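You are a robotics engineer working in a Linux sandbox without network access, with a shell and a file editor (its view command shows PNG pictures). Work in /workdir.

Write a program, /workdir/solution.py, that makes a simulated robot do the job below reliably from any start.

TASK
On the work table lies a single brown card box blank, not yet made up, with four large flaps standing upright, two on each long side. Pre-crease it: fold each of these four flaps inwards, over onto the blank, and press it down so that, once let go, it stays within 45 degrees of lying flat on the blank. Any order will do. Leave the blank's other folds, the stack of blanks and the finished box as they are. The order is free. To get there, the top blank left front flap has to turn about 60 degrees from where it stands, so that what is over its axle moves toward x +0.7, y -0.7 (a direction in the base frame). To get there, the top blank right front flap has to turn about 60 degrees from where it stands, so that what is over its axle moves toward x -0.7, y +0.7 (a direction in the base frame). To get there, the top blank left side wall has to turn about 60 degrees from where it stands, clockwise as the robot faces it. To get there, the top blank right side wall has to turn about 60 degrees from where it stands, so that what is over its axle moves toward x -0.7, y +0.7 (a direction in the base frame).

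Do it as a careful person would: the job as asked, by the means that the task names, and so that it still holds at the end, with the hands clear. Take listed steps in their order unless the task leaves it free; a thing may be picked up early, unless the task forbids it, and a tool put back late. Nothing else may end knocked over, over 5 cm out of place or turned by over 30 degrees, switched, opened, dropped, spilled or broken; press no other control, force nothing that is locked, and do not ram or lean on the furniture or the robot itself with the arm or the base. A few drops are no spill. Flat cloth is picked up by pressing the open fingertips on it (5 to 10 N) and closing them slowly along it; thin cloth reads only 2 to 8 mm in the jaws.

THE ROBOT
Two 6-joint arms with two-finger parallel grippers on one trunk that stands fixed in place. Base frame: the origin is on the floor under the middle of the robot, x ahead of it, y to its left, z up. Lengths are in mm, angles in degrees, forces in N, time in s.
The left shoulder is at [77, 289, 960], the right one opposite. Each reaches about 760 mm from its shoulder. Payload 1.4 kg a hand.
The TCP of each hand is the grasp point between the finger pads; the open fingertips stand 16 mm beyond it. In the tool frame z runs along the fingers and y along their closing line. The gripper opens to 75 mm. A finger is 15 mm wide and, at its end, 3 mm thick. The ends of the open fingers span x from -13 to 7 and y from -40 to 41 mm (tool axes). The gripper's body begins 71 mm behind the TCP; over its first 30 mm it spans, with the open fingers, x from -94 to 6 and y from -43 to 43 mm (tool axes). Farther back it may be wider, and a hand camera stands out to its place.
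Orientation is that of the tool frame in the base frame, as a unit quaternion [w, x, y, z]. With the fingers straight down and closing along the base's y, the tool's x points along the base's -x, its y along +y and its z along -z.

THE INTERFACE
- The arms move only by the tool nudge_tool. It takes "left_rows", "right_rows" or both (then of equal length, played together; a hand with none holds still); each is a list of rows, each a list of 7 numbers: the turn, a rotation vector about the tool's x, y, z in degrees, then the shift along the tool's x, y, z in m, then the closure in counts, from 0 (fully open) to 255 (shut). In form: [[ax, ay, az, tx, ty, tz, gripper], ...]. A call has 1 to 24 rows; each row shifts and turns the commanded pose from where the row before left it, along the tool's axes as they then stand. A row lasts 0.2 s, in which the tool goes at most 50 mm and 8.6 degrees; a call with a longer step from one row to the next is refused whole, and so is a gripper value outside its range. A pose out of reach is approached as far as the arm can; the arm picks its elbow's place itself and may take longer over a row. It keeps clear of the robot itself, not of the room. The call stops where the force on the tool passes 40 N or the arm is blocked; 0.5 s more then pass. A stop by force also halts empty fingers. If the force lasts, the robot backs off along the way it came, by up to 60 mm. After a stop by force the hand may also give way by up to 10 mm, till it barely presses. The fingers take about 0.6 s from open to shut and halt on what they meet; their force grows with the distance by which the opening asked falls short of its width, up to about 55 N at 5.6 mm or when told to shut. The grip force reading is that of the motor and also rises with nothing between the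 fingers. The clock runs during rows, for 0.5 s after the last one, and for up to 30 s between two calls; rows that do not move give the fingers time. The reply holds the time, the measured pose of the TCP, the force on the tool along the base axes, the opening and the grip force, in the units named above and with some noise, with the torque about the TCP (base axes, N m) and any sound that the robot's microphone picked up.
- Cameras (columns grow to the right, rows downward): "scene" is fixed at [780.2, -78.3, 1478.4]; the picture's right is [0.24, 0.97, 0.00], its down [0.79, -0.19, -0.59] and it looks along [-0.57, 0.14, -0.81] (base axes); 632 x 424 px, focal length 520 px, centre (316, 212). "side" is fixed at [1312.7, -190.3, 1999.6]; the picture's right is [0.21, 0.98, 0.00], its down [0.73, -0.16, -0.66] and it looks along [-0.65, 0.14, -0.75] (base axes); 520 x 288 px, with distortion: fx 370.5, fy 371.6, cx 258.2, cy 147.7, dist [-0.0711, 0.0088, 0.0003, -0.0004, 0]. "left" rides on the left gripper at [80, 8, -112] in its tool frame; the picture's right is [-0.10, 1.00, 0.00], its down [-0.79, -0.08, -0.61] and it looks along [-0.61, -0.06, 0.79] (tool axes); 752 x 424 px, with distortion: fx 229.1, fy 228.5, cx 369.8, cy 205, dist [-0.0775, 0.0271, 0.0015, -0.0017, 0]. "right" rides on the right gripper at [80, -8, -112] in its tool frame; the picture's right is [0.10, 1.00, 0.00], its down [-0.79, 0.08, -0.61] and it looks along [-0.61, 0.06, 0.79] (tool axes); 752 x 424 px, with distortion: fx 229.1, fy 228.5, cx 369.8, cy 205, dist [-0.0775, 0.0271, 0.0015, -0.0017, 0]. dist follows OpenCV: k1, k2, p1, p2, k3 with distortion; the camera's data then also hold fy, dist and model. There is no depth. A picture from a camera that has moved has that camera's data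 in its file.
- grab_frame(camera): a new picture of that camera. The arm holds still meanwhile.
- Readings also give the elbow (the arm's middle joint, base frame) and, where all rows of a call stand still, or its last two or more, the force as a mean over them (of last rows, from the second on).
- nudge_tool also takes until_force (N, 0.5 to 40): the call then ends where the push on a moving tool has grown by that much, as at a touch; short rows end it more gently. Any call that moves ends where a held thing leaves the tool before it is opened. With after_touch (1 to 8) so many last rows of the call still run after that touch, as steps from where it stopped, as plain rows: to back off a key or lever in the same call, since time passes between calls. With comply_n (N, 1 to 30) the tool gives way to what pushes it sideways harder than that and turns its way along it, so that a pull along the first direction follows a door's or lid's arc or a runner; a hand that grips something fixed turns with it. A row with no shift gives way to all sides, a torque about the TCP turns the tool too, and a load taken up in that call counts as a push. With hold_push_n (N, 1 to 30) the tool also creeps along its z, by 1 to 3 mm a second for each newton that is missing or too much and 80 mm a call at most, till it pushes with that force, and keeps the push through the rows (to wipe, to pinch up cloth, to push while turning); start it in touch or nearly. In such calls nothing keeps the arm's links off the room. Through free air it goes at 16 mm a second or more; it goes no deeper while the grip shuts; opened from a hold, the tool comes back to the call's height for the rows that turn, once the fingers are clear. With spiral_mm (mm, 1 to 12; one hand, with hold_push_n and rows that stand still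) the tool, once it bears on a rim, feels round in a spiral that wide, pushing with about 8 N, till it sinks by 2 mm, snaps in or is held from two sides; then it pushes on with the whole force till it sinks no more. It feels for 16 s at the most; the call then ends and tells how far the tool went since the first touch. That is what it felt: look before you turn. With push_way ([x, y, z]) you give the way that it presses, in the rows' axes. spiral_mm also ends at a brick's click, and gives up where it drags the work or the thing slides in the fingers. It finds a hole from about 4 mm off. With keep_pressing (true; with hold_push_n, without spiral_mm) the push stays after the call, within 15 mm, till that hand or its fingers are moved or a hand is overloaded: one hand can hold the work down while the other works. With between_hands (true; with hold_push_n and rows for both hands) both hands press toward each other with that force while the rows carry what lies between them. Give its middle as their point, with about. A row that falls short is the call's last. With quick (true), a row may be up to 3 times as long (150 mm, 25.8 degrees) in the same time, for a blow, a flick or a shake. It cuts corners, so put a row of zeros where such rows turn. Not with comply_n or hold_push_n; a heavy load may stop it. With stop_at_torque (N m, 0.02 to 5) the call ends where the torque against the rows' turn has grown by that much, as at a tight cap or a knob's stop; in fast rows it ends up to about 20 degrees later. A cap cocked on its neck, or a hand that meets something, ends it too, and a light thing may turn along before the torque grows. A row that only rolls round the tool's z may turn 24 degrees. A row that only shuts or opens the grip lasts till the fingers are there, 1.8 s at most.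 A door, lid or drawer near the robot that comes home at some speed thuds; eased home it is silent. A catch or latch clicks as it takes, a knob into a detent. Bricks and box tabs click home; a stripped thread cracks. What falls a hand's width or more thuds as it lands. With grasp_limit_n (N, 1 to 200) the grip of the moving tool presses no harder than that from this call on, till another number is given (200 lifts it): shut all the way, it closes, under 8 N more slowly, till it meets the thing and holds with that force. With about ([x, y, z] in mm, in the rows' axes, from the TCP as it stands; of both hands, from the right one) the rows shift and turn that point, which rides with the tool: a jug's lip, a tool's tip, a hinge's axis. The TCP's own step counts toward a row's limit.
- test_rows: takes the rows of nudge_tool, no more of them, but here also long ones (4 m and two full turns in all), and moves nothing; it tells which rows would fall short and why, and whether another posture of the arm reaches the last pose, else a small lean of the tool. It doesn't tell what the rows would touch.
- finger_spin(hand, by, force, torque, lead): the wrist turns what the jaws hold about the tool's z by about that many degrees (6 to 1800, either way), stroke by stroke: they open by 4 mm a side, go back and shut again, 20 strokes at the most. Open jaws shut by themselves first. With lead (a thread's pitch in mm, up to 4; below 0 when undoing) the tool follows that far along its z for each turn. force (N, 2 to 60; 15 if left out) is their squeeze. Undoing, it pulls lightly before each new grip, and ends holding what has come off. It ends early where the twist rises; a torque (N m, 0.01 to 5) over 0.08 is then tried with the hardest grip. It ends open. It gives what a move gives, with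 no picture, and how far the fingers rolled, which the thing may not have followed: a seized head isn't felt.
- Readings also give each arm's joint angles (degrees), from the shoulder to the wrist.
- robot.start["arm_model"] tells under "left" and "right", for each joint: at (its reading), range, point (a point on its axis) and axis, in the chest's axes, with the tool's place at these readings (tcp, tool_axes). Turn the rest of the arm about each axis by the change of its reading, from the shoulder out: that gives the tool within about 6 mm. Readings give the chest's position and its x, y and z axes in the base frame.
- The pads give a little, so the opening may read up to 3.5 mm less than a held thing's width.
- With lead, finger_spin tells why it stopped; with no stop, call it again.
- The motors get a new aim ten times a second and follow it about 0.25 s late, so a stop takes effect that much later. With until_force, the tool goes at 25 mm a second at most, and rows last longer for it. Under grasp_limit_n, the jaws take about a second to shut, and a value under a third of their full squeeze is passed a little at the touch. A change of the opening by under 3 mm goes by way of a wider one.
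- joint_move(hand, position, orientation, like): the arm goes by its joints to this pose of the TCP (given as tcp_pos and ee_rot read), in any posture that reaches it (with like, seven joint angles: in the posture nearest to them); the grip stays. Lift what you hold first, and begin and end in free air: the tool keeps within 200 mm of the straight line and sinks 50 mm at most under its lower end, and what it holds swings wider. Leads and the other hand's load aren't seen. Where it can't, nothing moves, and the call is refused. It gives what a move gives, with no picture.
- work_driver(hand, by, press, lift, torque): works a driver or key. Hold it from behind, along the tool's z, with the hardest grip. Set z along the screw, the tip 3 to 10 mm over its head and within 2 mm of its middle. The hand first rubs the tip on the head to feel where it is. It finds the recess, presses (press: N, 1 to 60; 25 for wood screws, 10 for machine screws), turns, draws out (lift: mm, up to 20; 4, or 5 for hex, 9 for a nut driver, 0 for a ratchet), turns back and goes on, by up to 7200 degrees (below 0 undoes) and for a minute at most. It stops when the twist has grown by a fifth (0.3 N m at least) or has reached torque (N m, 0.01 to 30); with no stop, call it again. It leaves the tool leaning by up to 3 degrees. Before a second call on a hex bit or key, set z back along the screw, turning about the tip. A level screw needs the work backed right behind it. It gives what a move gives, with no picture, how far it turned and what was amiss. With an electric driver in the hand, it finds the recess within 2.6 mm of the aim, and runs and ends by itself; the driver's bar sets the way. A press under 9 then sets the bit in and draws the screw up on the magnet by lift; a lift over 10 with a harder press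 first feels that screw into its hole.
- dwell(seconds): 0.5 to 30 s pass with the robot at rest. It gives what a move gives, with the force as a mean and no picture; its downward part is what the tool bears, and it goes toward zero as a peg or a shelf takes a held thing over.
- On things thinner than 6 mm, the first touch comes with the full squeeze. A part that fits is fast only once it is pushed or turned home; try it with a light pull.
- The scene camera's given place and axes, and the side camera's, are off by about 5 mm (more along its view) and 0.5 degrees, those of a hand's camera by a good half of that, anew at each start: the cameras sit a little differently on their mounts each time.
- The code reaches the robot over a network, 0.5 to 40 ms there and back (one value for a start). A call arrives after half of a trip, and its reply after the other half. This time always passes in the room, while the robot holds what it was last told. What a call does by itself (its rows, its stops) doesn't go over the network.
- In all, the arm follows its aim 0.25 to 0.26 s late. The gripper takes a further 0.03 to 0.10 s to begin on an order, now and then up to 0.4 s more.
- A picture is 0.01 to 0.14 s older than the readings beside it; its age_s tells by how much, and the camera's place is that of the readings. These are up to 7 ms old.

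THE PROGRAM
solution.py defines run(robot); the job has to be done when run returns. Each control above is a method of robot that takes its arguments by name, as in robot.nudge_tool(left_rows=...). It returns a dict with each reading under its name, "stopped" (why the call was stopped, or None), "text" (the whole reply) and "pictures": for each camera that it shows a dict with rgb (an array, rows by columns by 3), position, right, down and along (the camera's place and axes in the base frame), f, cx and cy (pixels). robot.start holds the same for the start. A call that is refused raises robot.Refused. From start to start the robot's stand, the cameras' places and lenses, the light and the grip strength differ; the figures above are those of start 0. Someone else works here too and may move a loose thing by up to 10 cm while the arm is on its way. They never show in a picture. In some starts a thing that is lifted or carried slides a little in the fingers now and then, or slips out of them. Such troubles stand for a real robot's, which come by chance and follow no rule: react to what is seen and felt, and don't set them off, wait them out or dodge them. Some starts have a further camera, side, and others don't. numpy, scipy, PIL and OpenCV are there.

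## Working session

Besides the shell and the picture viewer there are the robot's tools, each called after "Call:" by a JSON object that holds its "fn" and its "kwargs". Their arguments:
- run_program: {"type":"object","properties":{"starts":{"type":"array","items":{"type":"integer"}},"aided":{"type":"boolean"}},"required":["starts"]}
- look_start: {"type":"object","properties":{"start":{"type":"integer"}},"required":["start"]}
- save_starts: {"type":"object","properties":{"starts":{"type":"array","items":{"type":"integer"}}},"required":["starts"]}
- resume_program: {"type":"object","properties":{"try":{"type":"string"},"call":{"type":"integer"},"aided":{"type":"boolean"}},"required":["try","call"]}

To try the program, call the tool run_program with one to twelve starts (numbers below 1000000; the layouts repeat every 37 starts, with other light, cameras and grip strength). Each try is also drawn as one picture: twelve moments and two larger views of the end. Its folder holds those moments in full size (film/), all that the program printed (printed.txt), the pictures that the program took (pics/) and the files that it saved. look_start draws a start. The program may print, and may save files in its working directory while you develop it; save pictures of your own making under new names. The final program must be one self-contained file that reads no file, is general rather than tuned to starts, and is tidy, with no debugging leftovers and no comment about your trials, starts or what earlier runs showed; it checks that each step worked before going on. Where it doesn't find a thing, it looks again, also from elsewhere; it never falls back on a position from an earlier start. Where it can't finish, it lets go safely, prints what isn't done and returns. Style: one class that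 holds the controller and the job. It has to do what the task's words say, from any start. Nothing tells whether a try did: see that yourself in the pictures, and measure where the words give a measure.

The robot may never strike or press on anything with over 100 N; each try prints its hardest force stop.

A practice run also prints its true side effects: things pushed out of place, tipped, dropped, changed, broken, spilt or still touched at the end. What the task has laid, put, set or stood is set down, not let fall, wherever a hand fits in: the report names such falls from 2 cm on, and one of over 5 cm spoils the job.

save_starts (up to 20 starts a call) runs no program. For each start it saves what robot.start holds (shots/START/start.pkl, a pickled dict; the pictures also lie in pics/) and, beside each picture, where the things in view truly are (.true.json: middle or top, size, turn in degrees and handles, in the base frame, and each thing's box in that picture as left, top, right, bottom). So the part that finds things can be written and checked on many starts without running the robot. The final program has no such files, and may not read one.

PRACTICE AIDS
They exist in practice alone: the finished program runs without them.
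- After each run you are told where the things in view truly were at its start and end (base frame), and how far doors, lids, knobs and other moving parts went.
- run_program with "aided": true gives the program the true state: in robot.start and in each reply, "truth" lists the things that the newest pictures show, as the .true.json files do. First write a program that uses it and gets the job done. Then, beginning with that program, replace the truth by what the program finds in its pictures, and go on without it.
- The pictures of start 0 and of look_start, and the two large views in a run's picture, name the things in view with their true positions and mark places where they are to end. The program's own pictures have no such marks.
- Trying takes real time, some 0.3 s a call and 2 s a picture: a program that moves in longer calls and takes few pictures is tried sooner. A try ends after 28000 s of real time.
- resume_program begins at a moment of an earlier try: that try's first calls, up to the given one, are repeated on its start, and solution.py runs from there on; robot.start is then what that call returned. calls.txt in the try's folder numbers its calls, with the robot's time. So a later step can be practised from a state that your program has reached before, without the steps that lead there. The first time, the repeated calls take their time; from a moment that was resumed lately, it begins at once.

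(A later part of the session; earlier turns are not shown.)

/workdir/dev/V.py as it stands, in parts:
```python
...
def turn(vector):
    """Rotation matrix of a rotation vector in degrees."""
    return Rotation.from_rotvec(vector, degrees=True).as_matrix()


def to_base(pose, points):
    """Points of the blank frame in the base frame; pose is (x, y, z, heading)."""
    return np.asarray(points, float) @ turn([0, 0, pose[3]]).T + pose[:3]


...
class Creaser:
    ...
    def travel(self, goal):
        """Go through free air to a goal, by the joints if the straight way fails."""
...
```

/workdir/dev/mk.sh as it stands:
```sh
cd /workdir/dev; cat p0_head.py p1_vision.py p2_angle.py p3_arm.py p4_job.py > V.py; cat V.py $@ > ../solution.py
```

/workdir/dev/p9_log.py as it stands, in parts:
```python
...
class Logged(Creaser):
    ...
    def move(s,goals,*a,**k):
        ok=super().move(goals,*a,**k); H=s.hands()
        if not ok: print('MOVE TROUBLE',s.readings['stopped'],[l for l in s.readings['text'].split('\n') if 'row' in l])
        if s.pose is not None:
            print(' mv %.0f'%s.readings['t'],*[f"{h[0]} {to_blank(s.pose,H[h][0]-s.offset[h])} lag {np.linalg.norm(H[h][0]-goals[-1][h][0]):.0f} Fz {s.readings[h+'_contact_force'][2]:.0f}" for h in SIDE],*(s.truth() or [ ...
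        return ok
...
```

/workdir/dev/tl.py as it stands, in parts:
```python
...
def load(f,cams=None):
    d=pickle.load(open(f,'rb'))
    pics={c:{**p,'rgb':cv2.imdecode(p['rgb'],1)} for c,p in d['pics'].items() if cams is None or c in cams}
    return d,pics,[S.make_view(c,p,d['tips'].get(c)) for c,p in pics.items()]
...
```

Call:
{"fn": "run_program", "kwargs": {"starts": [100,101,102,103,104,105]}}

```text
start 100: the program ran to its end; ended at 51 s after 33 calls; force stops 0; side effects: none; picture: runs/010_start100/film.png
truly, at the start (base frame, mm): top blank left front flap middle [356.0, 70.0, 801.0], turned to 99.8 degrees (shut 90.0, open 0.0); top blank right front flap middle [466.0, -40.0, 801.0], turned to 99.8 degrees (shut 90.0, open 0.0); top blank left side wall middle [425.0, 141.0, 800.0], turned to 99.9 degrees (shut 90.0, open 0.0); top blank right side wall middle [537.0, 29.0, 800.0], turned to 99.9 degrees (shut 90.0, open 0.0); top blank front wall middle [412.0, 16.0, 760.0], turned to 0.0 degrees (shut 90.0, open 0.0); top blank middle [481.0, 85.0, 760.0], turned -45.0 degrees; top blank left back flap middle [481.0, 224.0, 770.0], turned to 35.9 degrees (shut 90.0, open 0.0); top blank back wall middle [551.0, 155.0, 760.0], turned to -0.0 degrees (shut 90.0, open 0.0); top blank right back flap middle [621.0, 84.0, 769.0], turned to 28.9 degrees (shut 90.0, open 0.0); top blank left lid flap middle [549.0, 297.0, 770.0], turned to 37.8 degrees (shut 90.0, open 0.0); top blank lid middle [621.0, 225.0, 760.0], turned to -0.0 degrees (shut 90.0, open 0.0); top blank left lip tab middle [604.0, 350.0, 770.0], turned to 36.2 degrees (shut 90.0, open 0.0); kraft box lid lip middle [738.0, 36.0, 824.0], turned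 to 79.0 degrees (shut 90.0, open 0.0); kraft box front wall middle [744.0, 36.0, 801.0], turned to 90.3 degrees (shut 90.0, open 0.0)
truly, at the end (base frame, mm): top blank left front flap middle [381.0, 44.0, 768.0], turned to 169.4 degrees (shut 90.0, open 0.0); top blank right front flap middle [442.0, -19.0, 768.0], turned to 169.4 degrees (shut 90.0, open 0.0); top blank left side wall middle [450.0, 114.0, 768.0], turned to 169.2 degrees (shut 90.0, open 0.0); top blank right side wall middle [514.0, 48.0, 768.0], turned to 169.3 degrees (shut 90.0, open 0.0); top blank front wall middle [412.0, 13.0, 760.0], turned to 0.0 degrees (shut 90.0, open 0.0); top blank middle [482.0, 81.0, 760.0], turned -46.0 degrees; top blank left back flap middle [484.0, 221.0, 770.0], turned to 36.1 degrees (shut 90.0, open 0.0); top blank back wall middle [553.0, 150.0, 760.0], turned to -0.0 degrees (shut 90.0, open 0.0); top blank right back flap middle [622.0, 79.0, 769.0], turned to 28.8 degrees (shut 90.0, open 0.0); top blank left lid flap middle [553.0, 292.0, 770.0], turned to 37.9 degrees (shut 90.0, open 0.0); top blank lid middle [624.0, 220.0, 760.0], turned to -0.0 degrees (shut 90.0, open 0.0); kraft box lid lip middle [738.0, 36.0, 824.0], turned to 79.0 degrees (shut 90.0, open 0.0); top blank left lip tab middle [609.0, 345.0, 770.0], turned to 36.1 degrees (shut 90.0, open 0.0); kraft box front wall middle [744.0, 36.0, 801.0], turned to 90.3 degrees (shut 90.0, open 0.0)
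truly, parts that move: top blank left front flap turns from 90 (shut) to 0 (open) degrees: 99.8 at the start, 99.8 to 176 on the way, 169.4 at the end; top blank right front flap turns from 90 (shut) to 0 (open) degrees: 99.8 at the start, 99.8 to 176 on the way, 169.4 at the end; top blank left side wall turns from 90 (shut) to 0 (open) degrees: 99.9 at the start, 99.9 to 176 on the way, 169.2 at the end; top blank right side wall turns from 90 (shut) to 0 (open) degrees: 99.9 at the start, 99.9 to 176 on the way, 169.3 at the end; top blank front wall turns from 90 (shut) to 0 (open) degrees: 0 at the start, 0 to 0.1 on the way, 0 at the end; top blank left back flap turns from 90 (shut) to 0 (open) degrees: 35.9 at the start, 35.9 to 36.1 on the way, 36.1 at the end; top blank back wall turns from 90 (shut) to 0 (open) degrees: -0 at the start, -0 to -0 on the way, -0 at the end; top blank right back flap turns from 90 (shut) to 0 (open) degrees: 28.9 at the start, 28.8 to 28.9 on the way, 28.8 at the end

start 101: the program ran to its end; ended at 52 s after 32 calls; force stops 0; side effects: none; picture: runs/010_start101/film.png
truly, at the start (base frame, mm): top blank left front flap middle [356.0, 70.0, 801.0], turned to 99.8 degrees (shut 90.0, open 0.0); top blank right front flap middle [466.0, -39.0, 801.0], turned to 99.8 degrees (shut 90.0, open 0.0); top blank left side wall middle [425.0, 141.0, 800.0], turned to 99.9 degrees (shut 90.0, open 0.0); top blank right side wall middle [537.0, 29.0, 800.0], turned to 99.9 degrees (shut 90.0, open 0.0); top blank left back flap middle [481.0, 224.0, 770.0], turned to 35.9 degrees (shut 90.0, open 0.0); top blank middle [481.0, 85.0, 760.0], turned -45.0 degrees; top blank front wall middle [412.0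, 16.0, 760.0], turned to 0.0 degrees (shut 90.0, open 0.0); top blank left lid flap middle [549.0, 297.0, 770.0], turned to 37.8 degrees (shut 90.0, open 0.0); top blank back wall middle [551.0, 155.0, 760.0], turned to -0.0 degrees (shut 90.0, open 0.0); top blank lid middle [621.0, 225.0, 760.0], turned to -0.0 degrees (shut 90.0, open 0.0); top blank left lip tab middle [604.0, 350.0, 770.0], turned to 36.2 degrees (shut 90.0, open 0.0); top blank right back flap middle [621.0, 85.0, 769.0], turned to 28.9 degrees (shut 90.0, open 0.0); top blank lid lip middle [675.0, 279.0, 760.0], turned to 0.0 degrees (shut 90.0, open 0.0); top blank right lid flap middle [694.0, 153.0, 768.0], turned to 27.9 degrees (shut 90.0, open 0.0); top blank right lip tab middle [747.0, 208.0, 769.0], turned to 30.9 degrees (shut 90.0, open 0.0)
truly, at the end (base frame, mm): top blank left front flap middle [383.0, 42.0, 768.0], turned to 169.4 degrees (shut 90.0, open 0.0); top blank right front flap middle [444.0, -20.0, 768.0], turned to 169.4 degrees (shut 90.0, open 0.0); top blank left side wall middle [451.0, 113.0, 768.0], turned to 169.2 degrees (shut 90.0, open 0.0); top blank right side wall middle [516.0, 47.0, 768.0], turned to 169.5 degrees (shut 90.0, open 0.0); top blank left back flap middle [486.0, 219.0, 770.0], turned to 36.1 degrees (shut 90.0, open 0.0); top blank front wall middle [414.0, 11.0, 760.0], turned to 0.0 degrees (shut 90.0, open 0.0); top blank middle [484.0, 80.0, 760.0], turned -46.0 degrees; top blank left lid flap middle [555.0, 291.0, 770.0], turned to 37.9 degrees (shut 90.0, open 0.0); top blank back wall middle [554.0, 149.0, 760.0], turned to -0.0 degrees (shut 90.0, open 0.0); top blank lid middle [626.0, 218.0, 760.0], turned to -0.0 degrees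 (shut 90.0, open 0.0); top blank left lip tab middle [611.0, 344.0, 770.0], turned to 36.1 degrees (shut 90.0, open 0.0); top blank right back flap middle [624.0, 78.0, 769.0], turned to 28.8 degrees (shut 90.0, open 0.0); top blank lid lip middle [680.0, 271.0, 760.0], turned to 0.0 degrees (shut 90.0, open 0.0); top blank right lid flap middle [698.0, 145.0, 768.0], turned to 27.8 degrees (shut 90.0, open 0.0); top blank right lip tab middle [751.0, 200.0, 769.0], turned to 30.9 degrees (shut 90.0, open 0.0)
truly, parts that move: top blank left front flap turns from 90 (shut) to 0 (open) degrees: 99.8 at the start, 99.8 to 176 on the way, 169.4 at the end; top blank right front flap turns from 90 (shut) to 0 (open) degrees: 99.8 at the start, 99.8 to 176 on the way, 169.4 at the end; top blank left side wall turns from 90 (shut) to 0 (open) degrees: 99.9 at the start, 99.9 to 176 on the way, 169.2 at the end; top blank right side wall turns from 90 (shut) to 0 (open) degrees: 99.9 at the start, 99.9 to 176 on the way, 169.5 at the end; top blank left back flap turns from 90 (shut) to 0 (open) degrees: 35.9 at the start, 35.9 to 36.1 on the way, 36.1 at the end; top blank front wall turns from 90 (shut) to 0 (open) degrees: 0 at the start, 0 to 0.1 on the way, 0 at the end; top blank left lid flap turns from 90 (shut) to 0 (open) degrees: 37.8 at the start, 37.8 to 37.9 on the way, 37.9 at the end; top blank back wall turns from 90 (shut) to 0 (open) degrees: -0 at the start, -0.1 to -0 on the way, -0 at the end

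start 102: the program ran to its end; ended at 50 s after 33 calls; force stops 0; side effects: none; picture: runs/010_start102/film.png
truly, at the start (base frame, mm): top blank left front flap middle [356.0, 70.0, 801.0], turned to 99.8 degrees (shut 90.0, open 0.0); top blank right front flap middle [466.0, -39.0, 801.0], turned to 99.8 degrees (shut 90.0, open 0.0); top blank left side wall middle [425.0, 141.0, 800.0], turned to 99.9 degrees (shut 90.0, open 0.0); top blank right side wall middle [537.0, 29.0, 800.0], turned to 99.9 degrees (shut 90.0, open 0.0); top blank left back flap middle [481.0, 224.0, 770.0], turned to 35.9 degrees (shut 90.0, open 0.0); top blank middle [481.0, 85.0, 760.0], turned -45.0 degrees; top blank front wall middle [412.0, 16.0, 760.0], turned to 0.0 degrees (shut 90.0, open 0.0); top blank back wall middle [551.0, 155.0, 760.0], turned to -0.0 degrees (shut 90.0, open 0.0); top blank left lid flap middle [549.0, 297.0, 770.0], turned to 37.8 degrees (shut 90.0, open 0.0); top blank lid middle [621.0, 225.0, 760.0], turned to -0.0 degrees (shut 90.0, open 0.0); top blank left lip tab middle [604.0, 350.0, 770.0], turned to 36.2 degrees (shut 90.0, open 0.0); top blank right back flap middle [621.0, 85.0, 769.0], turned to 28.9 degrees (shut 90.0, open 0.0); top blank lid lip middle [675.0, 279.0, 760.0], turned to 0.0 degrees (shut 90.0, open 0.0); top blank right lid flap middle [694.0, 153.0, 768.0], turned to 27.9 degrees (shut 90.0, open 0.0); kraft box lid lip middle [738.0, 37.0, 824.0], turned to 79.0 degrees (shut 90.0, open 0.0); kraft box front wall middle [744.0, 36.0, 801.0], turned to 90.3 degrees (shut 90.0, open 0.0)
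truly, at the end (base frame, mm): top blank left front flap middle [381.0, 45.0, 768.0], turned to 169.4 degrees (shut 90.0, open 0.0); top blank right front flap middle [443.0, -17.0, 768.0], turned to 169.4 degrees (shut 90.0, open 0.0); top blank left side wall middle [449.0, 116.0, 768.0], turned to 169.3 degrees (shut 90.0, open 0.0); top blank right side wall middle [514.0, 50.0, 768.0], turned to 169.4 degrees (shut 90.0, open 0.0); top blank left back flap middle [483.0, 222.0, 770.0], turned to 36.1 degrees (shut 90.0, open 0.0); top blank middle [482.0, 83.0, 760.0], turned -45.0 degrees; top blank front wall middle [412.0, 14.0, 760.0], turned to 0.0 degrees (shut 90.0, open 0.0); top blank back wall middle [552.0, 152.0, 760.0], turned to -0.0 degrees (shut 90.0, open 0.0); top blank left lid flap middle [551.0, 295.0, 770.0], turned to 37.9 degrees (shut 90.0, open 0.0); top blank lid middle [623.0, 223.0, 760.0], turned to -0.0 degrees (shut 90.0, open 0.0); top blank right back flap middle [622.0, 82.0, 769.0], turned to 28.8 degrees (shut 90.0, open 0.0); top blank left lip tab middle [607.0, 348.0, 770.0], turned to 36.1 degrees (shut 90.0, open 0.0); top blank lid lip middle [677.0, 276.0, 760.0], turned to 0.0 degrees (shut 90.0, open 0.0); top blank right lid flap middle [695.0, 149.0, 768.0], turned to 27.8 degrees (shut 90.0, open 0.0); top blank right lip tab middle [748.0, 205.0, 769.0], turned to 30.8 degrees (shut 90.0, open 0.0); kraft box lid lip middle [738.0, 37.0, 824.0], turned to 79.0 degrees (shut 90.0, open 0.0)
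truly, parts that move: top blank left front flap turns from 90 (shut) to 0 (open) degrees: 99.8 at the start, 99.8 to 176 on the way, 169.4 at the end; top blank right front flap turns from 90 (shut) to 0 (open) degrees: 99.8 at the start, 99.8 to 176 on the way, 169.4 at the end; top blank left side wall turns from 90 (shut) to 0 (open) degrees: 99.9 at the start, 99.9 to 176 on the way, 169.3 at the end; top blank right side wall turns from 90 (shut) to 0 (open) degrees: 99.9 at the start, 99.9 to 176 on the way, 169.4 at the end; top blank left back flap turns from 90 (shut) to 0 (open) degrees: 35.9 at the start, 35.9 to 36.1 on the way, 36.1 at the end; top blank front wall turns from 90 (shut) to 0 (open) degrees: 0 at the start, 0 to 0.1 on the way, 0 at the end; top blank back wall turns from 90 (shut) to 0 (open) degrees: -0 at the start, -0 to -0 on the way, -0 at the end; top blank left lid flap turns from 90 (shut) to 0 (open) degrees: 37.8 at the start, 37.8 to 37.9 on the way, 37.9 at the end

start 103: the program ran to its end; ended at 52 s after 33 calls; force stops 0; side effects: none; picture: runs/010_start103/film.png
truly, at the start (base frame, mm): top blank left front flap middle [356.0, 70.0, 801.0], turned to 99.8 degrees (shut 90.0, open 0.0); top blank right front flap middle [466.0, -39.0, 801.0], turned to 99.8 degrees (shut 90.0, open 0.0); top blank left side wall middle [425.0, 141.0, 800.0], turned to 99.9 degrees (shut 90.0, open 0.0); top blank right side wall middle [537.0, 29.0, 800.0], turned to 99.9 degrees (shut 90.0, open 0.0); top blank left back flap middle [481.0, 224.0, 770.0], turned to 35.9 degrees (shut 90.0, open 0.0); top blank front wall middle [412.0, 16.0, 760.0], turned to 0.0 degrees (shut 90.0, open 0.0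); top blank middle [481.0, 85.0, 760.0], turned -45.0 degrees; top blank left lid flap middle [549.0, 297.0, 770.0], turned to 37.8 degrees (shut 90.0, open 0.0); top blank back wall middle [551.0, 155.0, 760.0], turned to -0.0 degrees (shut 90.0, open 0.0); top blank lid middle [621.0, 225.0, 760.0], turned to -0.0 degrees (shut 90.0, open 0.0); top blank left lip tab middle [604.0, 350.0, 770.0], turned to 36.2 degrees (shut 90.0, open 0.0); top blank right back flap middle [621.0, 85.0, 769.0], turned to 28.9 degrees (shut 90.0, open 0.0); top blank lid lip middle [675.0, 279.0, 760.0], turned to 0.0 degrees (shut 90.0, open 0.0); top blank right lid flap middle [694.0, 153.0, 768.0], turned to 27.9 degrees (shut 90.0, open 0.0)
truly, at the end (base frame, mm): top blank left front flap middle [376.0, 47.0, 768.0], turned to 169.4 degrees (shut 90.0, open 0.0); top blank right front flap middle [437.0, -16.0, 768.0], turned to 169.4 degrees (shut 90.0, open 0.0); top blank left side wall middle [445.0, 117.0, 768.0], turned to 169.3 degrees (shut 90.0, open 0.0); top blank right side wall middle [509.0, 50.0, 768.0], turned to 169.4 degrees (shut 90.0, open 0.0); top blank left back flap middle [479.0, 223.0, 770.0], turned to 36.1 degrees (shut 90.0, open 0.0); top blank front wall middle [406.0, 15.0, 760.0], turned to 0.0 degrees (shut 90.0, open 0.0); top blank middle [477.0, 84.0, 760.0], turned -46.0 degrees; top blank left lid flap middle [549.0, 294.0, 770.0], turned to 37.9 degrees (shut 90.0, open 0.0); top blank back wall middle [548.0, 152.0, 760.0], turned to -0.0 degrees (shut 90.0, open 0.0); top blank lid middle [619.0, 221.0, 760.0], turned to -0.0 degrees (shut 90.0, open 0.0); top blank left lip tab middle [605.0, 347.0, 770.0], turned to 36.1 degrees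 (shut 90.0, open 0.0); top blank right back flap middle [617.0, 81.0, 769.0], turned to 28.8 degrees (shut 90.0, open 0.0); top blank lid lip middle [674.0, 274.0, 760.0], turned to 0.1 degrees (shut 90.0, open 0.0); top blank right lid flap middle [691.0, 147.0, 768.0], turned to 27.8 degrees (shut 90.0, open 0.0)
truly, parts that move: top blank left front flap turns from 90 (shut) to 0 (open) degrees: 99.8 at the start, 99.8 to 176 on the way, 169.4 at the end; top blank right front flap turns from 90 (shut) to 0 (open) degrees: 99.8 at the start, 99.8 to 176 on the way, 169.4 at the end; top blank left side wall turns from 90 (shut) to 0 (open) degrees: 99.9 at the start, 99.9 to 176 on the way, 169.3 at the end; top blank right side wall turns from 90 (shut) to 0 (open) degrees: 99.9 at the start, 99.9 to 176 on the way, 169.4 at the end; top blank left back flap turns from 90 (shut) to 0 (open) degrees: 35.9 at the start, 35.9 to 36.1 on the way, 36.1 at the end; top blank front wall turns from 90 (shut) to 0 (open) degrees: 0 at the start, 0 to 0.1 on the way, 0 at the end; top blank left lid flap turns from 90 (shut) to 0 (open) degrees: 37.8 at the start, 37.8 to 37.9 on the way, 37.9 at the end; top blank back wall turns from 90 (shut) to 0 (open) degrees: -0 at the start, -0 to -0 on the way, -0 at the end

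start 104: the program ran to its end; ended at 52 s after 35 calls; force stops 0; side effects: none; picture: runs/010_start104/film.png
truly, at the start (base frame, mm): top blank left front flap middle [356.0, 70.0, 801.0], turned to 99.8 degrees (shut 90.0, open 0.0); top blank right front flap middle [466.0, -40.0, 801.0], turned to 99.8 degrees (shut 90.0, open 0.0); top blank left side wall middle [425.0, 141.0, 800.0], turned to 99.9 degrees (shut 90.0, open 0.0); top blank right side wall middle [537.0, 29.0, 800.0], turned to 99.9 degrees (shut 90.0, open 0.0); top blank left back flap middle [481.0, 224.0, 770.0], turned to 35.9 degrees (shut 90.0, open 0.0); top blank middle [481.0, 85.0, 760.0], turned -45.0 degrees; top blank front wall middle [412.0, 16.0, 760.0], turned to 0.0 degrees (shut 90.0, open 0.0); top blank back wall middle [551.0, 155.0, 760.0], turned to -0.0 degrees (shut 90.0, open 0.0); top blank left lid flap middle [549.0, 297.0, 770.0], turned to 37.8 degrees (shut 90.0, open 0.0); top blank lid middle [621.0, 225.0, 760.0], turned to -0.0 degrees (shut 90.0, open 0.0); top blank right back flap middle [621.0, 84.0, 769.0], turned to 28.9 degrees (shut 90.0, open 0.0); top blank left lip tab middle [604.0, 350.0, 770.0], turned to 36.2 degrees (shut 90.0, open 0.0); top blank lid lip middle [675.0, 279.0, 760.0], turned to 0.0 degrees (shut 90.0, open 0.0); top blank right lid flap middle [694.0, 152.0, 768.0], turned to 27.9 degrees (shut 90.0, open 0.0); top blank right lip tab middle [747.0, 208.0, 769.0], turned to 30.9 degrees (shut 90.0, open 0.0); kraft box lid lip middle [738.0, 36.0, 824.0], turned to 79.0 degrees (shut 90.0, open 0.0)
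truly, at the end (base frame, mm): top blank left front flap middle [386.0, 41.0, 768.0], turned to 169.4 degrees (shut 90.0, open 0.0); top blank right front flap middle [446.0, -23.0, 768.0], turned to 169.4 degrees (shut 90.0, open 0.0); top blank left side wall middle [455.0, 110.0, 768.0], turned to 169.4 degrees (shut 90.0, open 0.0); top blank right side wall middle [519.0, 43.0, 768.0], turned to 169.4 degrees (shut 90.0, open 0.0); top blank left back flap middle [491.0, 216.0, 770.0], turned to 36.1 degrees (shut 90.0, open 0.0); top blank front wall middle [416.0, 9.0, 760.0], turned to 0.0 degrees (shut 90.0, open 0.0); top blank middle [487.0, 77.0, 760.0], turned -46.0 degrees; top blank back wall middle [558.0, 145.0, 760.0], turned to -0.0 degrees (shut 90.0, open 0.0); top blank left lid flap middle [561.0, 287.0, 770.0], turned to 37.9 degrees (shut 90.0, open 0.0); top blank lid middle [631.0, 213.0, 760.0], turned to -0.0 degrees (shut 90.0, open 0.0); top blank right back flap middle [627.0, 73.0, 769.0], turned to 28.8 degrees (shut 90.0, open 0.0); top blank left lip tab middle [617.0, 339.0, 770.0], turned to 36.1 degrees (shut 90.0, open 0.0); top blank lid lip middle [686.0, 266.0, 760.0], turned to 0.0 degrees (shut 90.0, open 0.0); top blank right lid flap middle [702.0, 139.0, 768.0], turned to 27.8 degrees (shut 90.0, open 0.0); kraft box lid lip middle [738.0, 36.0, 824.0], turned to 79.0 degrees (shut 90.0, open 0.0); top blank right lip tab middle [756.0, 193.0, 769.0], turned to 30.9 degrees (shut 90.0, open 0.0)
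truly, parts that move: top blank left front flap turns from 90 (shut) to 0 (open) degrees: 99.8 at the start, 99.8 to 176 on the way, 169.4 at the end; top blank right front flap turns from 90 (shut) to 0 (open) degrees: 99.8 at the start, 99.8 to 176 on the way, 169.4 at the end; top blank left side wall turns from 90 (shut) to 0 (open) degrees: 99.9 at the start, 99.9 to 176 on the way, 169.4 at the end; top blank right side wall turns from 90 (shut) to 0 (open) degrees: 99.9 at the start, 99.9 to 176 on the way, 169.4 at the end; top blank left back flap turns from 90 (shut) to 0 (open) degrees: 35.9 at the start, 35.9 to 36.1 on the way, 36.1 at the end; top blank front wall turns from 90 (shut) to 0 (open) degrees: 0 at the start, 0 to 0.1 on the way, 0 at the end; top blank back wall turns from 90 (shut) to 0 (open) degrees: -0 at the start, -0 to -0 on the way, -0 at the end; top blank left lid flap turns from 90 (shut) to 0 (open) degrees: 37.8 at the start, 37.8 to 37.9 on the way, 37.9 at the end

start 105: the program ran to its end; ended at 51 s after 32 calls; force stops 0; side effects: none; picture: runs/010_start105/film.png
truly, at the start (base frame, mm): top blank left front flap middle [356.0, 70.0, 801.0], turned to 99.8 degrees (shut 90.0, open 0.0); top blank right front flap middle [466.0, -39.0, 801.0], turned to 99.8 degrees (shut 90.0, open 0.0); top blank left side wall middle [425.0, 141.0, 800.0], turned to 99.9 degrees (shut 90.0, open 0.0); top blank right side wall middle [537.0, 29.0, 800.0], turned to 99.9 degrees (shut 90.0, open 0.0); top blank left back flap middle [481.0, 224.0, 770.0], turned to 35.9 degrees (shut 90.0, open 0.0); top blank middle [481.0, 85.0, 760.0], turned -45.0 degrees; top blank front wall middle [412.0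, 16.0, 760.0], turned to 0.0 degrees (shut 90.0, open 0.0); top blank left lid flap middle [549.0, 297.0, 770.0], turned to 37.8 degrees (shut 90.0, open 0.0); top blank back wall middle [551.0, 155.0, 760.0], turned to -0.0 degrees (shut 90.0, open 0.0); top blank lid middle [621.0, 225.0, 760.0], turned to -0.0 degrees (shut 90.0, open 0.0); top blank left lip tab middle [604.0, 350.0, 770.0], turned to 36.2 degrees (shut 90.0, open 0.0); top blank right back flap middle [621.0, 85.0, 769.0], turned to 28.9 degrees (shut 90.0, open 0.0); top blank lid lip middle [675.0, 279.0, 760.0], turned to 0.0 degrees (shut 90.0, open 0.0); top blank right lid flap middle [694.0, 153.0, 768.0], turned to 27.9 degrees (shut 90.0, open 0.0); top blank right lip tab middle [747.0, 208.0, 769.0], turned to 30.9 degrees (shut 90.0, open 0.0)
truly, at the end (base frame, mm): top blank left front flap middle [377.0, 49.0, 768.0], turned to 169.4 degrees (shut 90.0, open 0.0); top blank right front flap middle [438.0, -14.0, 768.0], turned to 169.4 degrees (shut 90.0, open 0.0); top blank left side wall middle [446.0, 119.0, 768.0], turned to 169.2 degrees (shut 90.0, open 0.0); top blank right side wall middle [511.0, 53.0, 768.0], turned to 169.5 degrees (shut 90.0, open 0.0); top blank left back flap middle [481.0, 225.0, 770.0], turned to 36.2 degrees (shut 90.0, open 0.0); top blank middle [479.0, 86.0, 760.0], turned -46.0 degrees; top blank front wall middle [408.0, 18.0, 760.0], turned to 0.0 degrees (shut 90.0, open 0.0); top blank left lid flap middle [551.0, 296.0, 770.0], turned to 37.9 degrees (shut 90.0, open 0.0); top blank back wall middle [549.0, 154.0, 760.0], turned to -0.0 degrees (shut 90.0, open 0.0); top blank lid middle [621.0, 223.0, 760.0], turned to -0.0 degrees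 (shut 90.0, open 0.0); top blank left lip tab middle [607.0, 349.0, 770.0], turned to 36.1 degrees (shut 90.0, open 0.0); top blank right back flap middle [619.0, 83.0, 769.0], turned to 28.8 degrees (shut 90.0, open 0.0); top blank lid lip middle [676.0, 276.0, 760.0], turned to 0.0 degrees (shut 90.0, open 0.0); top blank right lid flap middle [693.0, 149.0, 768.0], turned to 27.8 degrees (shut 90.0, open 0.0); top blank right lip tab middle [747.0, 204.0, 769.0], turned to 30.8 degrees (shut 90.0, open 0.0)
truly, parts that move: top blank left front flap turns from 90 (shut) to 0 (open) degrees: 99.8 at the start, 99.8 to 176 on the way, 169.4 at the end; top blank right front flap turns from 90 (shut) to 0 (open) degrees: 99.8 at the start, 99.8 to 176 on the way, 169.4 at the end; top blank left side wall turns from 90 (shut) to 0 (open) degrees: 99.9 at the start, 99.9 to 176 on the way, 169.2 at the end; top blank right side wall turns from 90 (shut) to 0 (open) degrees: 99.9 at the start, 99.9 to 176 on the way, 169.5 at the end; top blank left back flap turns from 90 (shut) to 0 (open) degrees: 35.9 at the start, 35.9 to 36.2 on the way, 36.2 at the end; top blank front wall turns from 90 (shut) to 0 (open) degrees: 0 at the start, 0 to 0.1 on the way, 0 at the end; top blank left lid flap turns from 90 (shut) to 0 (open) degrees: 37.8 at the start, 37.8 to 37.9 on the way, 37.9 at the end; top blank back wall turns from 90 (shut) to 0 (open) degrees: -0 at the start, -0 to -0 on the way, -0 at the end
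```

```bash
cd /workdir; for s in 100 101 102 103 104 105; do echo == $s; grep -v '^$' runs/010_start$s/printed.txt | grep -v "^ mv" | cut -c1-170; done; grep -v '^$' runs/010_start104/printed.txt | grep "^ mv"; python3 - <<'E'
import json,glob
for s in range(37):
    r=None
    for f in glob.glob(f'/workdir/shots/{s}/pics/*.true.json')+glob.glob(f'/workdir/shots/{s}/*.true.json'):
        d=json.load(open(f))
        L=d if isinstance(d,list) else d.get('things',d)
        for t in L:
            if t['name']=='top blank': r=[round(x) for x in t['centre'][:2]]
    print(s,r,end='; ')
E
```

```text
== 100
LOOK 0 True [483.  82. 763.  45.] sc 115/1.00 ri 146/1.00 le 98/0.85 si 143/0.95 [-3. -5. -2.] [-6.  9. -1.] [100. 100. 100. 100.] 0 | true
SURVEY True [100. 100. 100. 100.] set()
LOOK 1 True [483.  80. 764.  45.] sc 109/1.00 ri 112/0.96 le 124/0.93 si 145/0.96 [-6. -5. -1.] [-4.  6.  0.] [100. 100. 100. 100.] 0 | true
LOOK 2 True [483.  80. 763.  45.] sc 110/1.00 ri 108/0.95 le 108/0.77 si 143/0.95 [-6. -6. -2.] [-4.  6.  1.] [100. 100. 100. 100.] 0 | true
LOOK 3 True [483.  78. 764.  45.] sc 120/1.00 ri 112/0.97 le 144/0.94 si 128/0.94 [-5. -5. -1.] [-3.  5.  0.] [170. 170. 100. 100.] 2 | true
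SURVEY True [170. 170. 100. 100.] set()
LOOK 4 True [484.  80. 764.  45.] sc 105/1.00 ri 85/0.92 le 135/0.84 si 128/0.94 [-4. -3. -2.] [-5.  8.  0.] [170. 170. 100. 100.] 0 | true
LOOK 5 True [484.  77. 764.  44.] sc 109/1.00 ri 122/0.98 le 140/0.97 si 117/0.97 [-6. -5. -0.] [-4.  5.  1.] [170. 170. 170. 170.] 2 | true
SURVEY True [170. 168. 168. 168.] set()
Done: the left front flap stays 10 degrees off flat.
Done: the right front flap stays 12 degrees off flat.
Done: the left side wall stays 12 degrees off flat.
Done: the right side wall stays 12 degrees off flat.
== 101
LOOK 0 True [481.  92. 760.  45.] sc 113/0.99 ri 121/0.99 le 133/0.92 si 152/0.97 [-1. -0. -1.] [ 7. -5. -2.] [100. 100. 100. 100.] 0 | true
SURVEY True [100. 100. 100. 100.] set()
LOOK 1 True [483.  93. 758.  45.] sc 112/0.99 ri 108/0.97 le 125/0.93 si 94/0.61 [ 4.  3. -5.] [ 7. -3. -3.] [100. 100. 100. 100.] 0 | true
LOOK 2 True [483.  94. 758.  45.] sc 111/0.99 ri 110/0.96 le 97/0.78 si 92/0.67 [ 4.  3. -7.] [ 6. -2. -3.] [100. 100. 100. 100.] 0 | true
LOOK 3 True [484.  91. 757.  45.] sc 110/1.00 ri 110/0.96 le 155/0.93 si 96/0.64 [ 4.  3. -6.] [ 8. -3. -3.] [170. 170. 100. 100.] 2 | true
SURVEY True [170. 170. 100. 100.] set()
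LOOK 4 True [483.  91. 757.  45.] sc 103/1.00 ri 94/0.98 le 137/0.86 si 93/0.74 [ 2.  1. -6.] [ 8. -1. -3.] [170. 170. 100. 100.] 0 | true
LOOK 5 True [486.  88. 758.  44.] sc 93/1.00 ri 118/0.98 le 155/0.97 si 96/0.65 [ 4.  3. -5.] [ 7. -3. -3.] [170. 170. 170. 170.] 2 | true
SURVEY True [170. 168. 170. 168.] set()
Done: the left front flap stays 10 degrees off flat.
Done: the right front flap stays 12 degrees off flat.
Done: the left side wall stays 10 degrees off flat.
Done: the right side wall stays 12 degrees off flat.
== 102
LOOK 0 True [477.  84. 756.  45.] sc 130/1.00 ri 143/1.00 le 89/1.00 si 159/0.99 [6. 1. 3.] [ 5. -3.  2.] [100. 100. 100. 100.] 0 | true
SURVEY True [100. 100. 100. 100.] set()
LOOK 1 True [477.  82. 758.  45.] sc 119/0.99 ri 105/0.94 le 107/0.95 si 159/0.99 [ 3. -2.  9.] [ 8. -2. -2.] [100. 100. 100. 100.] 0 | true
LOOK 2 True [477.  82. 757.  45.] sc 126/1.00 ri 110/0.93 le 102/0.79 si 159/0.99 [ 2. -2.  8.] [ 9. -3. -1.] [100. 100. 100. 100.] 0 | true
LOOK 3 True [477.  81. 758.  45.] sc 135/1.00 ri 108/0.96 le 132/0.95 si 148/1.00 [ 3. -2.  9.] [ 9. -2. -1.] [170. 170. 100. 100.] 2 | true
SURVEY True [170. 170. 100. 100.] set()
LOOK 4 True [478.  81. 757.  45.] sc 134/1.00 ri 90/0.98 le 136/0.83 si 148/1.00 [3. 0. 8.] [ 9. -3. -2.] [170. 170. 100. 100.] 0 | true
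LOOK 5 True [478.  80. 758.  45.] sc 128/1.00 ri 113/0.97 le 128/0.99 si 110/1.00 [ 2. -2.  9.] [ 9. -2. -0.] [170. 170. 170. 170.] 2 | true
SURVEY True [171. 168. 170. 168.] set()
Done: the left front flap stays 9 degrees off flat.
Done: the right front flap stays 12 degrees off flat.
Done: the left side wall stays 10 degrees off flat.
Done: the right side wall stays 12 degrees off flat.
== 103
LOOK 0 True [480.  85. 761.  45.] sc 103/0.99 ri 116/0.98 le 119/0.98 si 155/0.98 [ 6. -7. -1.] [ 2.  8. -1.] [100. 100. 100. 100.] 0 | true
SURVEY True [100. 100. 100. 100.] set()
LOOK 1 True [478.  82. 764.  45.] sc 103/0.99 ri 110/0.96 le 110/0.93 si 110/0.97 [  1. -10.   3.] [3. 6. 2.] [100. 100. 100. 100.] 0 | true
LOOK 2 True [478.  83. 764.  45.] sc 103/0.99 ri 110/0.95 le 93/0.76 si 115/0.98 [-1. -7.  6.] [3. 6. 1.] [100. 100. 100. 100.] 0 | true
LOOK 3 True [475.  81. 764.  44.] sc 97/1.00 ri 113/0.97 le 141/0.95 si 109/0.97 [  1. -10.   3.] [3. 7. 2.] [170. 170. 100. 100.] 2 | true
SURVEY True [170. 170. 100. 100.] set()
LOOK 4 True [475.  83. 763.  44.] sc 96/1.00 ri 88/0.99 le 112/0.79 si 109/0.85 [ 2. -9.  2.] [1. 8. 3.] [170. 170. 100. 100.] 0 | true
LOOK 5 True [475.  81. 764.  44.] sc 84/1.00 ri 123/0.98 le 136/0.99 si 101/0.98 [  1. -10.   3.] [3. 6. 2.] [170. 170. 170. 170.] 2 | true
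SURVEY True [171. 168. 170. 168.] set()
Done: the left front flap stays 9 degrees off flat.
Done: the right front flap stays 12 degrees off flat.
Done: the left side wall stays 10 degrees off flat.
Done: the right side wall stays 12 degrees off flat.
== 104
LOOK 0 True [481.  85. 760.  45.] sc 111/0.99 ri 132/0.99 le 91/0.88 si 151/0.98 [ 2. -3. -3.] [-2.  0.  2.] [100. 100. 100. 100.] 0 | true
SURVEY True [100. 100. 100. 100.] set()
LOOK 1 True [481.  83. 760.  45.] sc 111/0.99 ri 109/0.97 le 98/0.91 si 98/0.97 [ 2. -7. -0.] [-3.  1.  0.] [100. 100. 100. 100.] 0 | true
LOOK 2 True [481.  82. 761.  45.] sc 109/0.99 ri 107/0.93 le 67/0.73 si 95/0.62 [ 2. -6. -1.] [-4.  3.  0.] [100. 100. 100. 100.] 0 | true
LOOK 3 True [484.  81. 761.  45.] sc 108/1.00 ri 110/0.97 le 138/0.94 si 109/0.97 [ 2. -7. -1.] [-3.  2. -0.] [170. 170. 100. 100.] 2 | true
SURVEY True [170. 170. 100. 100.] set()
LOOK 4 True [484.  82. 760.  45.] sc 102/1.00 ri 88/0.98 le 94/0.90 si 107/0.66 [ 4. -6. -2.] [-5.  3.  0.] [170. 170. 100. 100.] 0 | true
LOOK 5 True [487.  75. 761.  43.] sc 92/1.00 ri 120/0.98 le 138/0.99 si 101/0.95 [ 2. -6. -0.] [-3.  2. -0.] [170. 170. 170. 170.] 2 | true
SURVEY True [170. 168. 170. 168.] set()
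Done: the left front flap stays 10 degrees off flat.
Done: the right front flap stays 12 degrees off flat.
Done: the left side wall stays 10 degrees off flat.
Done: the right side wall stays 12 degrees off flat.
== 105
LOOK 0 True [480.  81. 760.  45.] sc 137/0.99 ri 104/0.99 le 101/0.95 si 155/0.99 [5. 1. 1.] [-2.  5.  1.] [100. 100. 100. 100.] 0 | true
SURVEY True [100. 100. 100. 100.] set()
LOOK 1 True [479.  80. 762.  45.] sc 137/0.99 ri 107/0.97 le 106/0.93 si 107/0.78 [ 3. -4.  5.] [-1. 10.  0.] [100. 100. 100. 100.] 0 | true
LOOK 2 True [479.  80. 762.  45.] sc 137/0.99 ri 111/0.94 le 98/0.74 si 129/0.86 [ 1. -3.  5.] [-2. 10.  1.] [100. 100. 100. 100.] 0 | true
LOOK 3 True [478.  80. 762.  44.] sc 127/0.99 ri 112/0.97 le 138/0.94 si 109/0.74 [ 3. -4.  5.] [-1.  9.  1.] [170. 170. 100. 100.] 2 | true
SURVEY True [170. 170. 100. 100.] set()
LOOK 4 True [477.  81. 762.  44.] sc 124/0.99 ri 86/0.98 le 130/0.86 si 106/0.69 [ 4. -3.  5.] [-2. 11.  1.] [170. 170. 100. 100.] 0 | true
LOOK 5 True [477.  80. 762.  44.] sc 113/0.98 ri 118/0.98 le 138/0.98 si 91/0.69 [ 2. -4.  6.] [-1.  9. -0.] [170. 170. 170. 170.] 2 | true
SURVEY True [168. 170. 168. 170.] set()
Done: the left front flap stays 12 degrees off flat.
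Done: the right front flap stays 10 degrees off flat.
Done: the left side wall stays 12 degrees off flat.
Done: the right side wall stays 10 degrees off flat.
 mv 6 l [-100.  115.  138.] lag 2 Fz 0 r [-100. -114.  143.] lag 3 Fz 0
 mv 11 l [-100.  107.   59.] lag 5 Fz 2 r [ -99. -113.   61.] lag 7 Fz 2
 mv 17 l [-99.  38.   9.] lag 11 Fz 8 r [-98. -42.   5.] lag 7 Fz 3
 mv 18 l [-99.  37.   8.] lag 16 Fz 9 r [-97. -42.   3.] lag 10 Fz 4
 mv 19 l [-99.  37.   8.] lag 16 Fz 10 r [-95. -42.   2.] lag 15 Fz 5
 mv 20 l [-99.  37.   8.] lag 16 Fz 9 r [-93. -41.   1.] lag 20 Fz 6
 mv 24 l [-99. 115. 137.] lag 3 Fz -1 r [-101. -113.  131.] lag 9 Fz -2
 mv 30 l [-22. 108.  60.] lag 5 Fz 2 r [ -18. -112.   64.] lag 9 Fz 2
 mv 38 l [-19.  35.  10.] lag 13 Fz 5 r [-17. -43.   7.] lag 10 Fz 2
 mv 39 l [-18.  33.  10.] lag 18 Fz 8 r [-17. -43.   4.] lag 12 Fz 3
 mv 40 l [-18.  33.  10.] lag 18 Fz 8 r [-15. -43.   3.] lag 16 Fz 4
 mv 41 l [-18.  33.  10.] lag 18 Fz 7 r [-13. -42.   3.] lag 21 Fz 5
 mv 42 l [-17.  33.  10.] lag 18 Fz 8 r [-11. -42.   3.] lag 27 Fz 6
 mv 46 l [-102.  115.  138.] lag 3 Fz -3 r [ -98. -115.  133.] lag 7 Fz -1
 mv 52 l [-18. 187. 146.] lag 3 Fz -1 r [-247.  -23.  163.] lag 4 Fz 0
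0 [516, 49]; 1 [445, 120]; 2 [481, 85]; 3 [516, 50]; 4 [445, 120]; 5 [481, 85]; 6 [516, 49]; 7 [446, 120]; 8 [481, 85]; 9 [516, 49]; 10 [445, 120]; 11 [481, 85]; 12 [516, 50]; 13 [446, 120]; 14 [481, 85]; 15 [445, 120]; 16 [481, 85]; 17 [446, 120]; 18 [481, 85]; 19 [446, 120]; 20 [481, 85]; 21 [446, 120]; 22 [481, 85]; 23 [446, 120]; 24 [481, 85]; 25 [445, 120]; 26 [481, 85]; 27 [481, 85]; 28 [481, 85]; 29 [481, 85]; 30 [481, 85]; 31 [481, 85]; 32 [481, 85]; 33 [481, 85]; 34 [481, 85]; 35 [481, 85]; 36 [481, 85]; 
```

View /workdir/runs/010_start104/film.png

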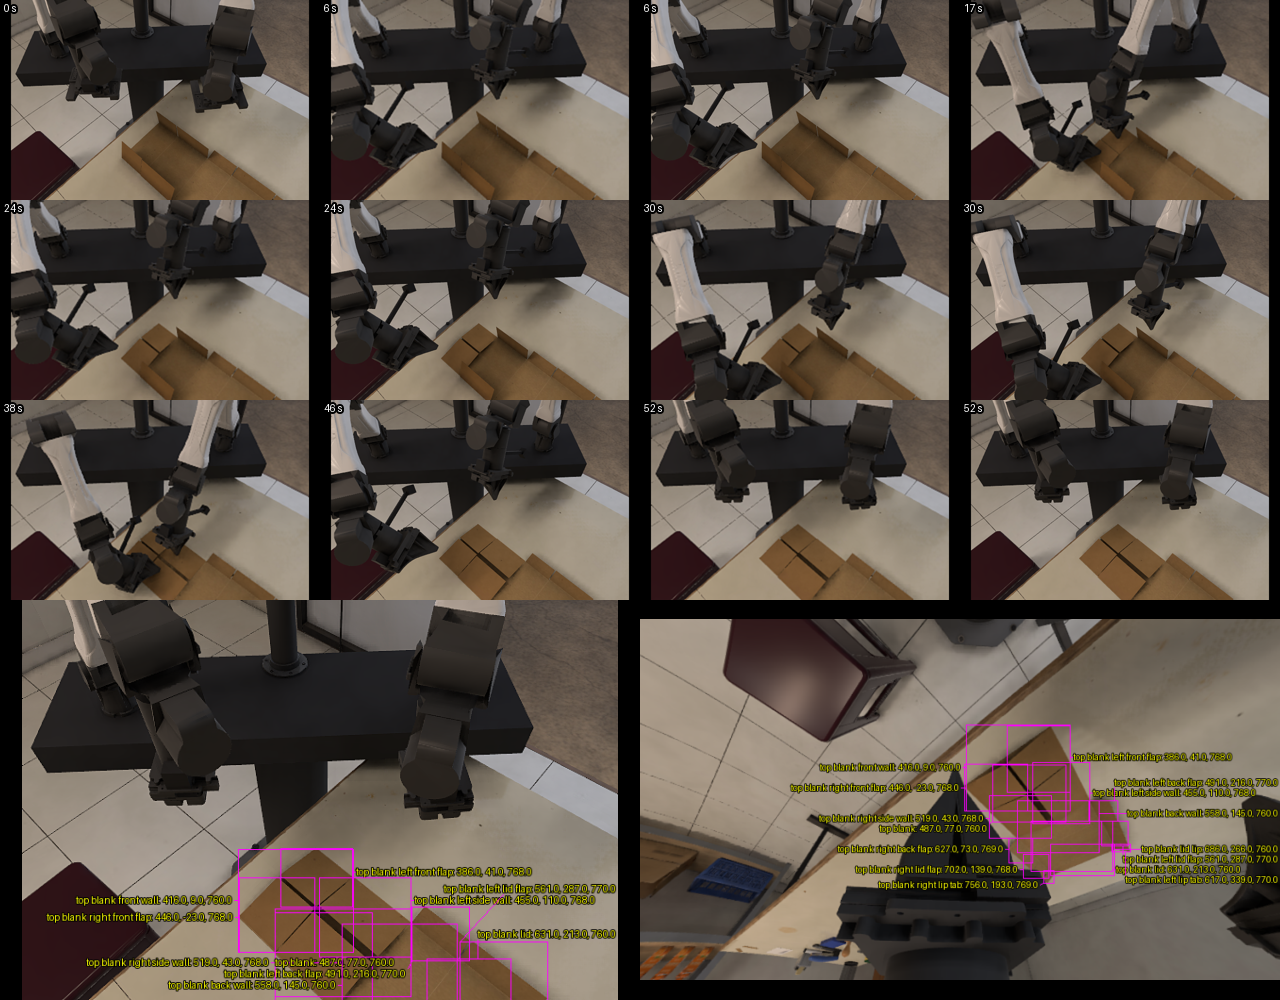

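```bash
cd /workdir/dev; cat > p7_drag.py <<'E'
class Dragged(Logged):
    """practice only: shift the blank after the first look, leaving the program with a stale pose"""
    done=False
    def survey(s,pictures=None):
        ok=super().survey(pictures)
        if s.done: return ok
        s.done=True
        k=int(np.random.default_rng().integers(0,4)); k=PICK(s)
        du,dv=[(100,0),(70,70),(10,100),(90,-35),(-25,60),(0,-40)][k]; print('DRAG',du,dv)
        tool=turn([0,170,0]); tool=turn([0,0,-45])@tool
        def g(u,v,z): return {'left':(to_base(s.pose,[u,v,z])+s.offset['left'],tool),'right':s.home['right']}
        s.move([g(90,0,200)],18); s.move([g(90,0,20)],12); s.move([g(90,0,-18)],6,60)
        s.move([g(90+du*1.12,dv*1.12,-18)],8,60); s.move([g(90+du*1.12,dv*1.12,200)],12,60); s.travel(s.home)
        return ok
def PICK(s): return int(abs(s.robot.start['left_tcp_pos'][0]*10)+abs(s.robot.start['right_tcp_pos'][1]*10))%6
def run(robot):
    robot.start['pictures'].pop('side',None)
    try: Dragged(robot).run()
    finally: print('\n'*3000)
E
sh mk.sh p9_log.py p7_drag.py
python3 - <<'E'
import pickle
for s in range(0,26):
    d=pickle.load(open(f'/workdir/shots/{s}/start.pkl','rb'))
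    print(s,int(abs(d['left_tcp_pos'][0]*10)+abs(d['right_tcp_pos'][1]*10))%6,end='; ')
E
```

```text
0 1; 1 2; 2 3; 3 0; 4 0; 5 3; 6 5; 7 5; 8 4; 9 0; 10 1; 11 3; 12 3; 13 0; 14 1; 15 0; 16 1; 17 3; 18 5; 19 3; 20 4; 21 0; 22 3; 23 0; 24 0; 25 5; 
```

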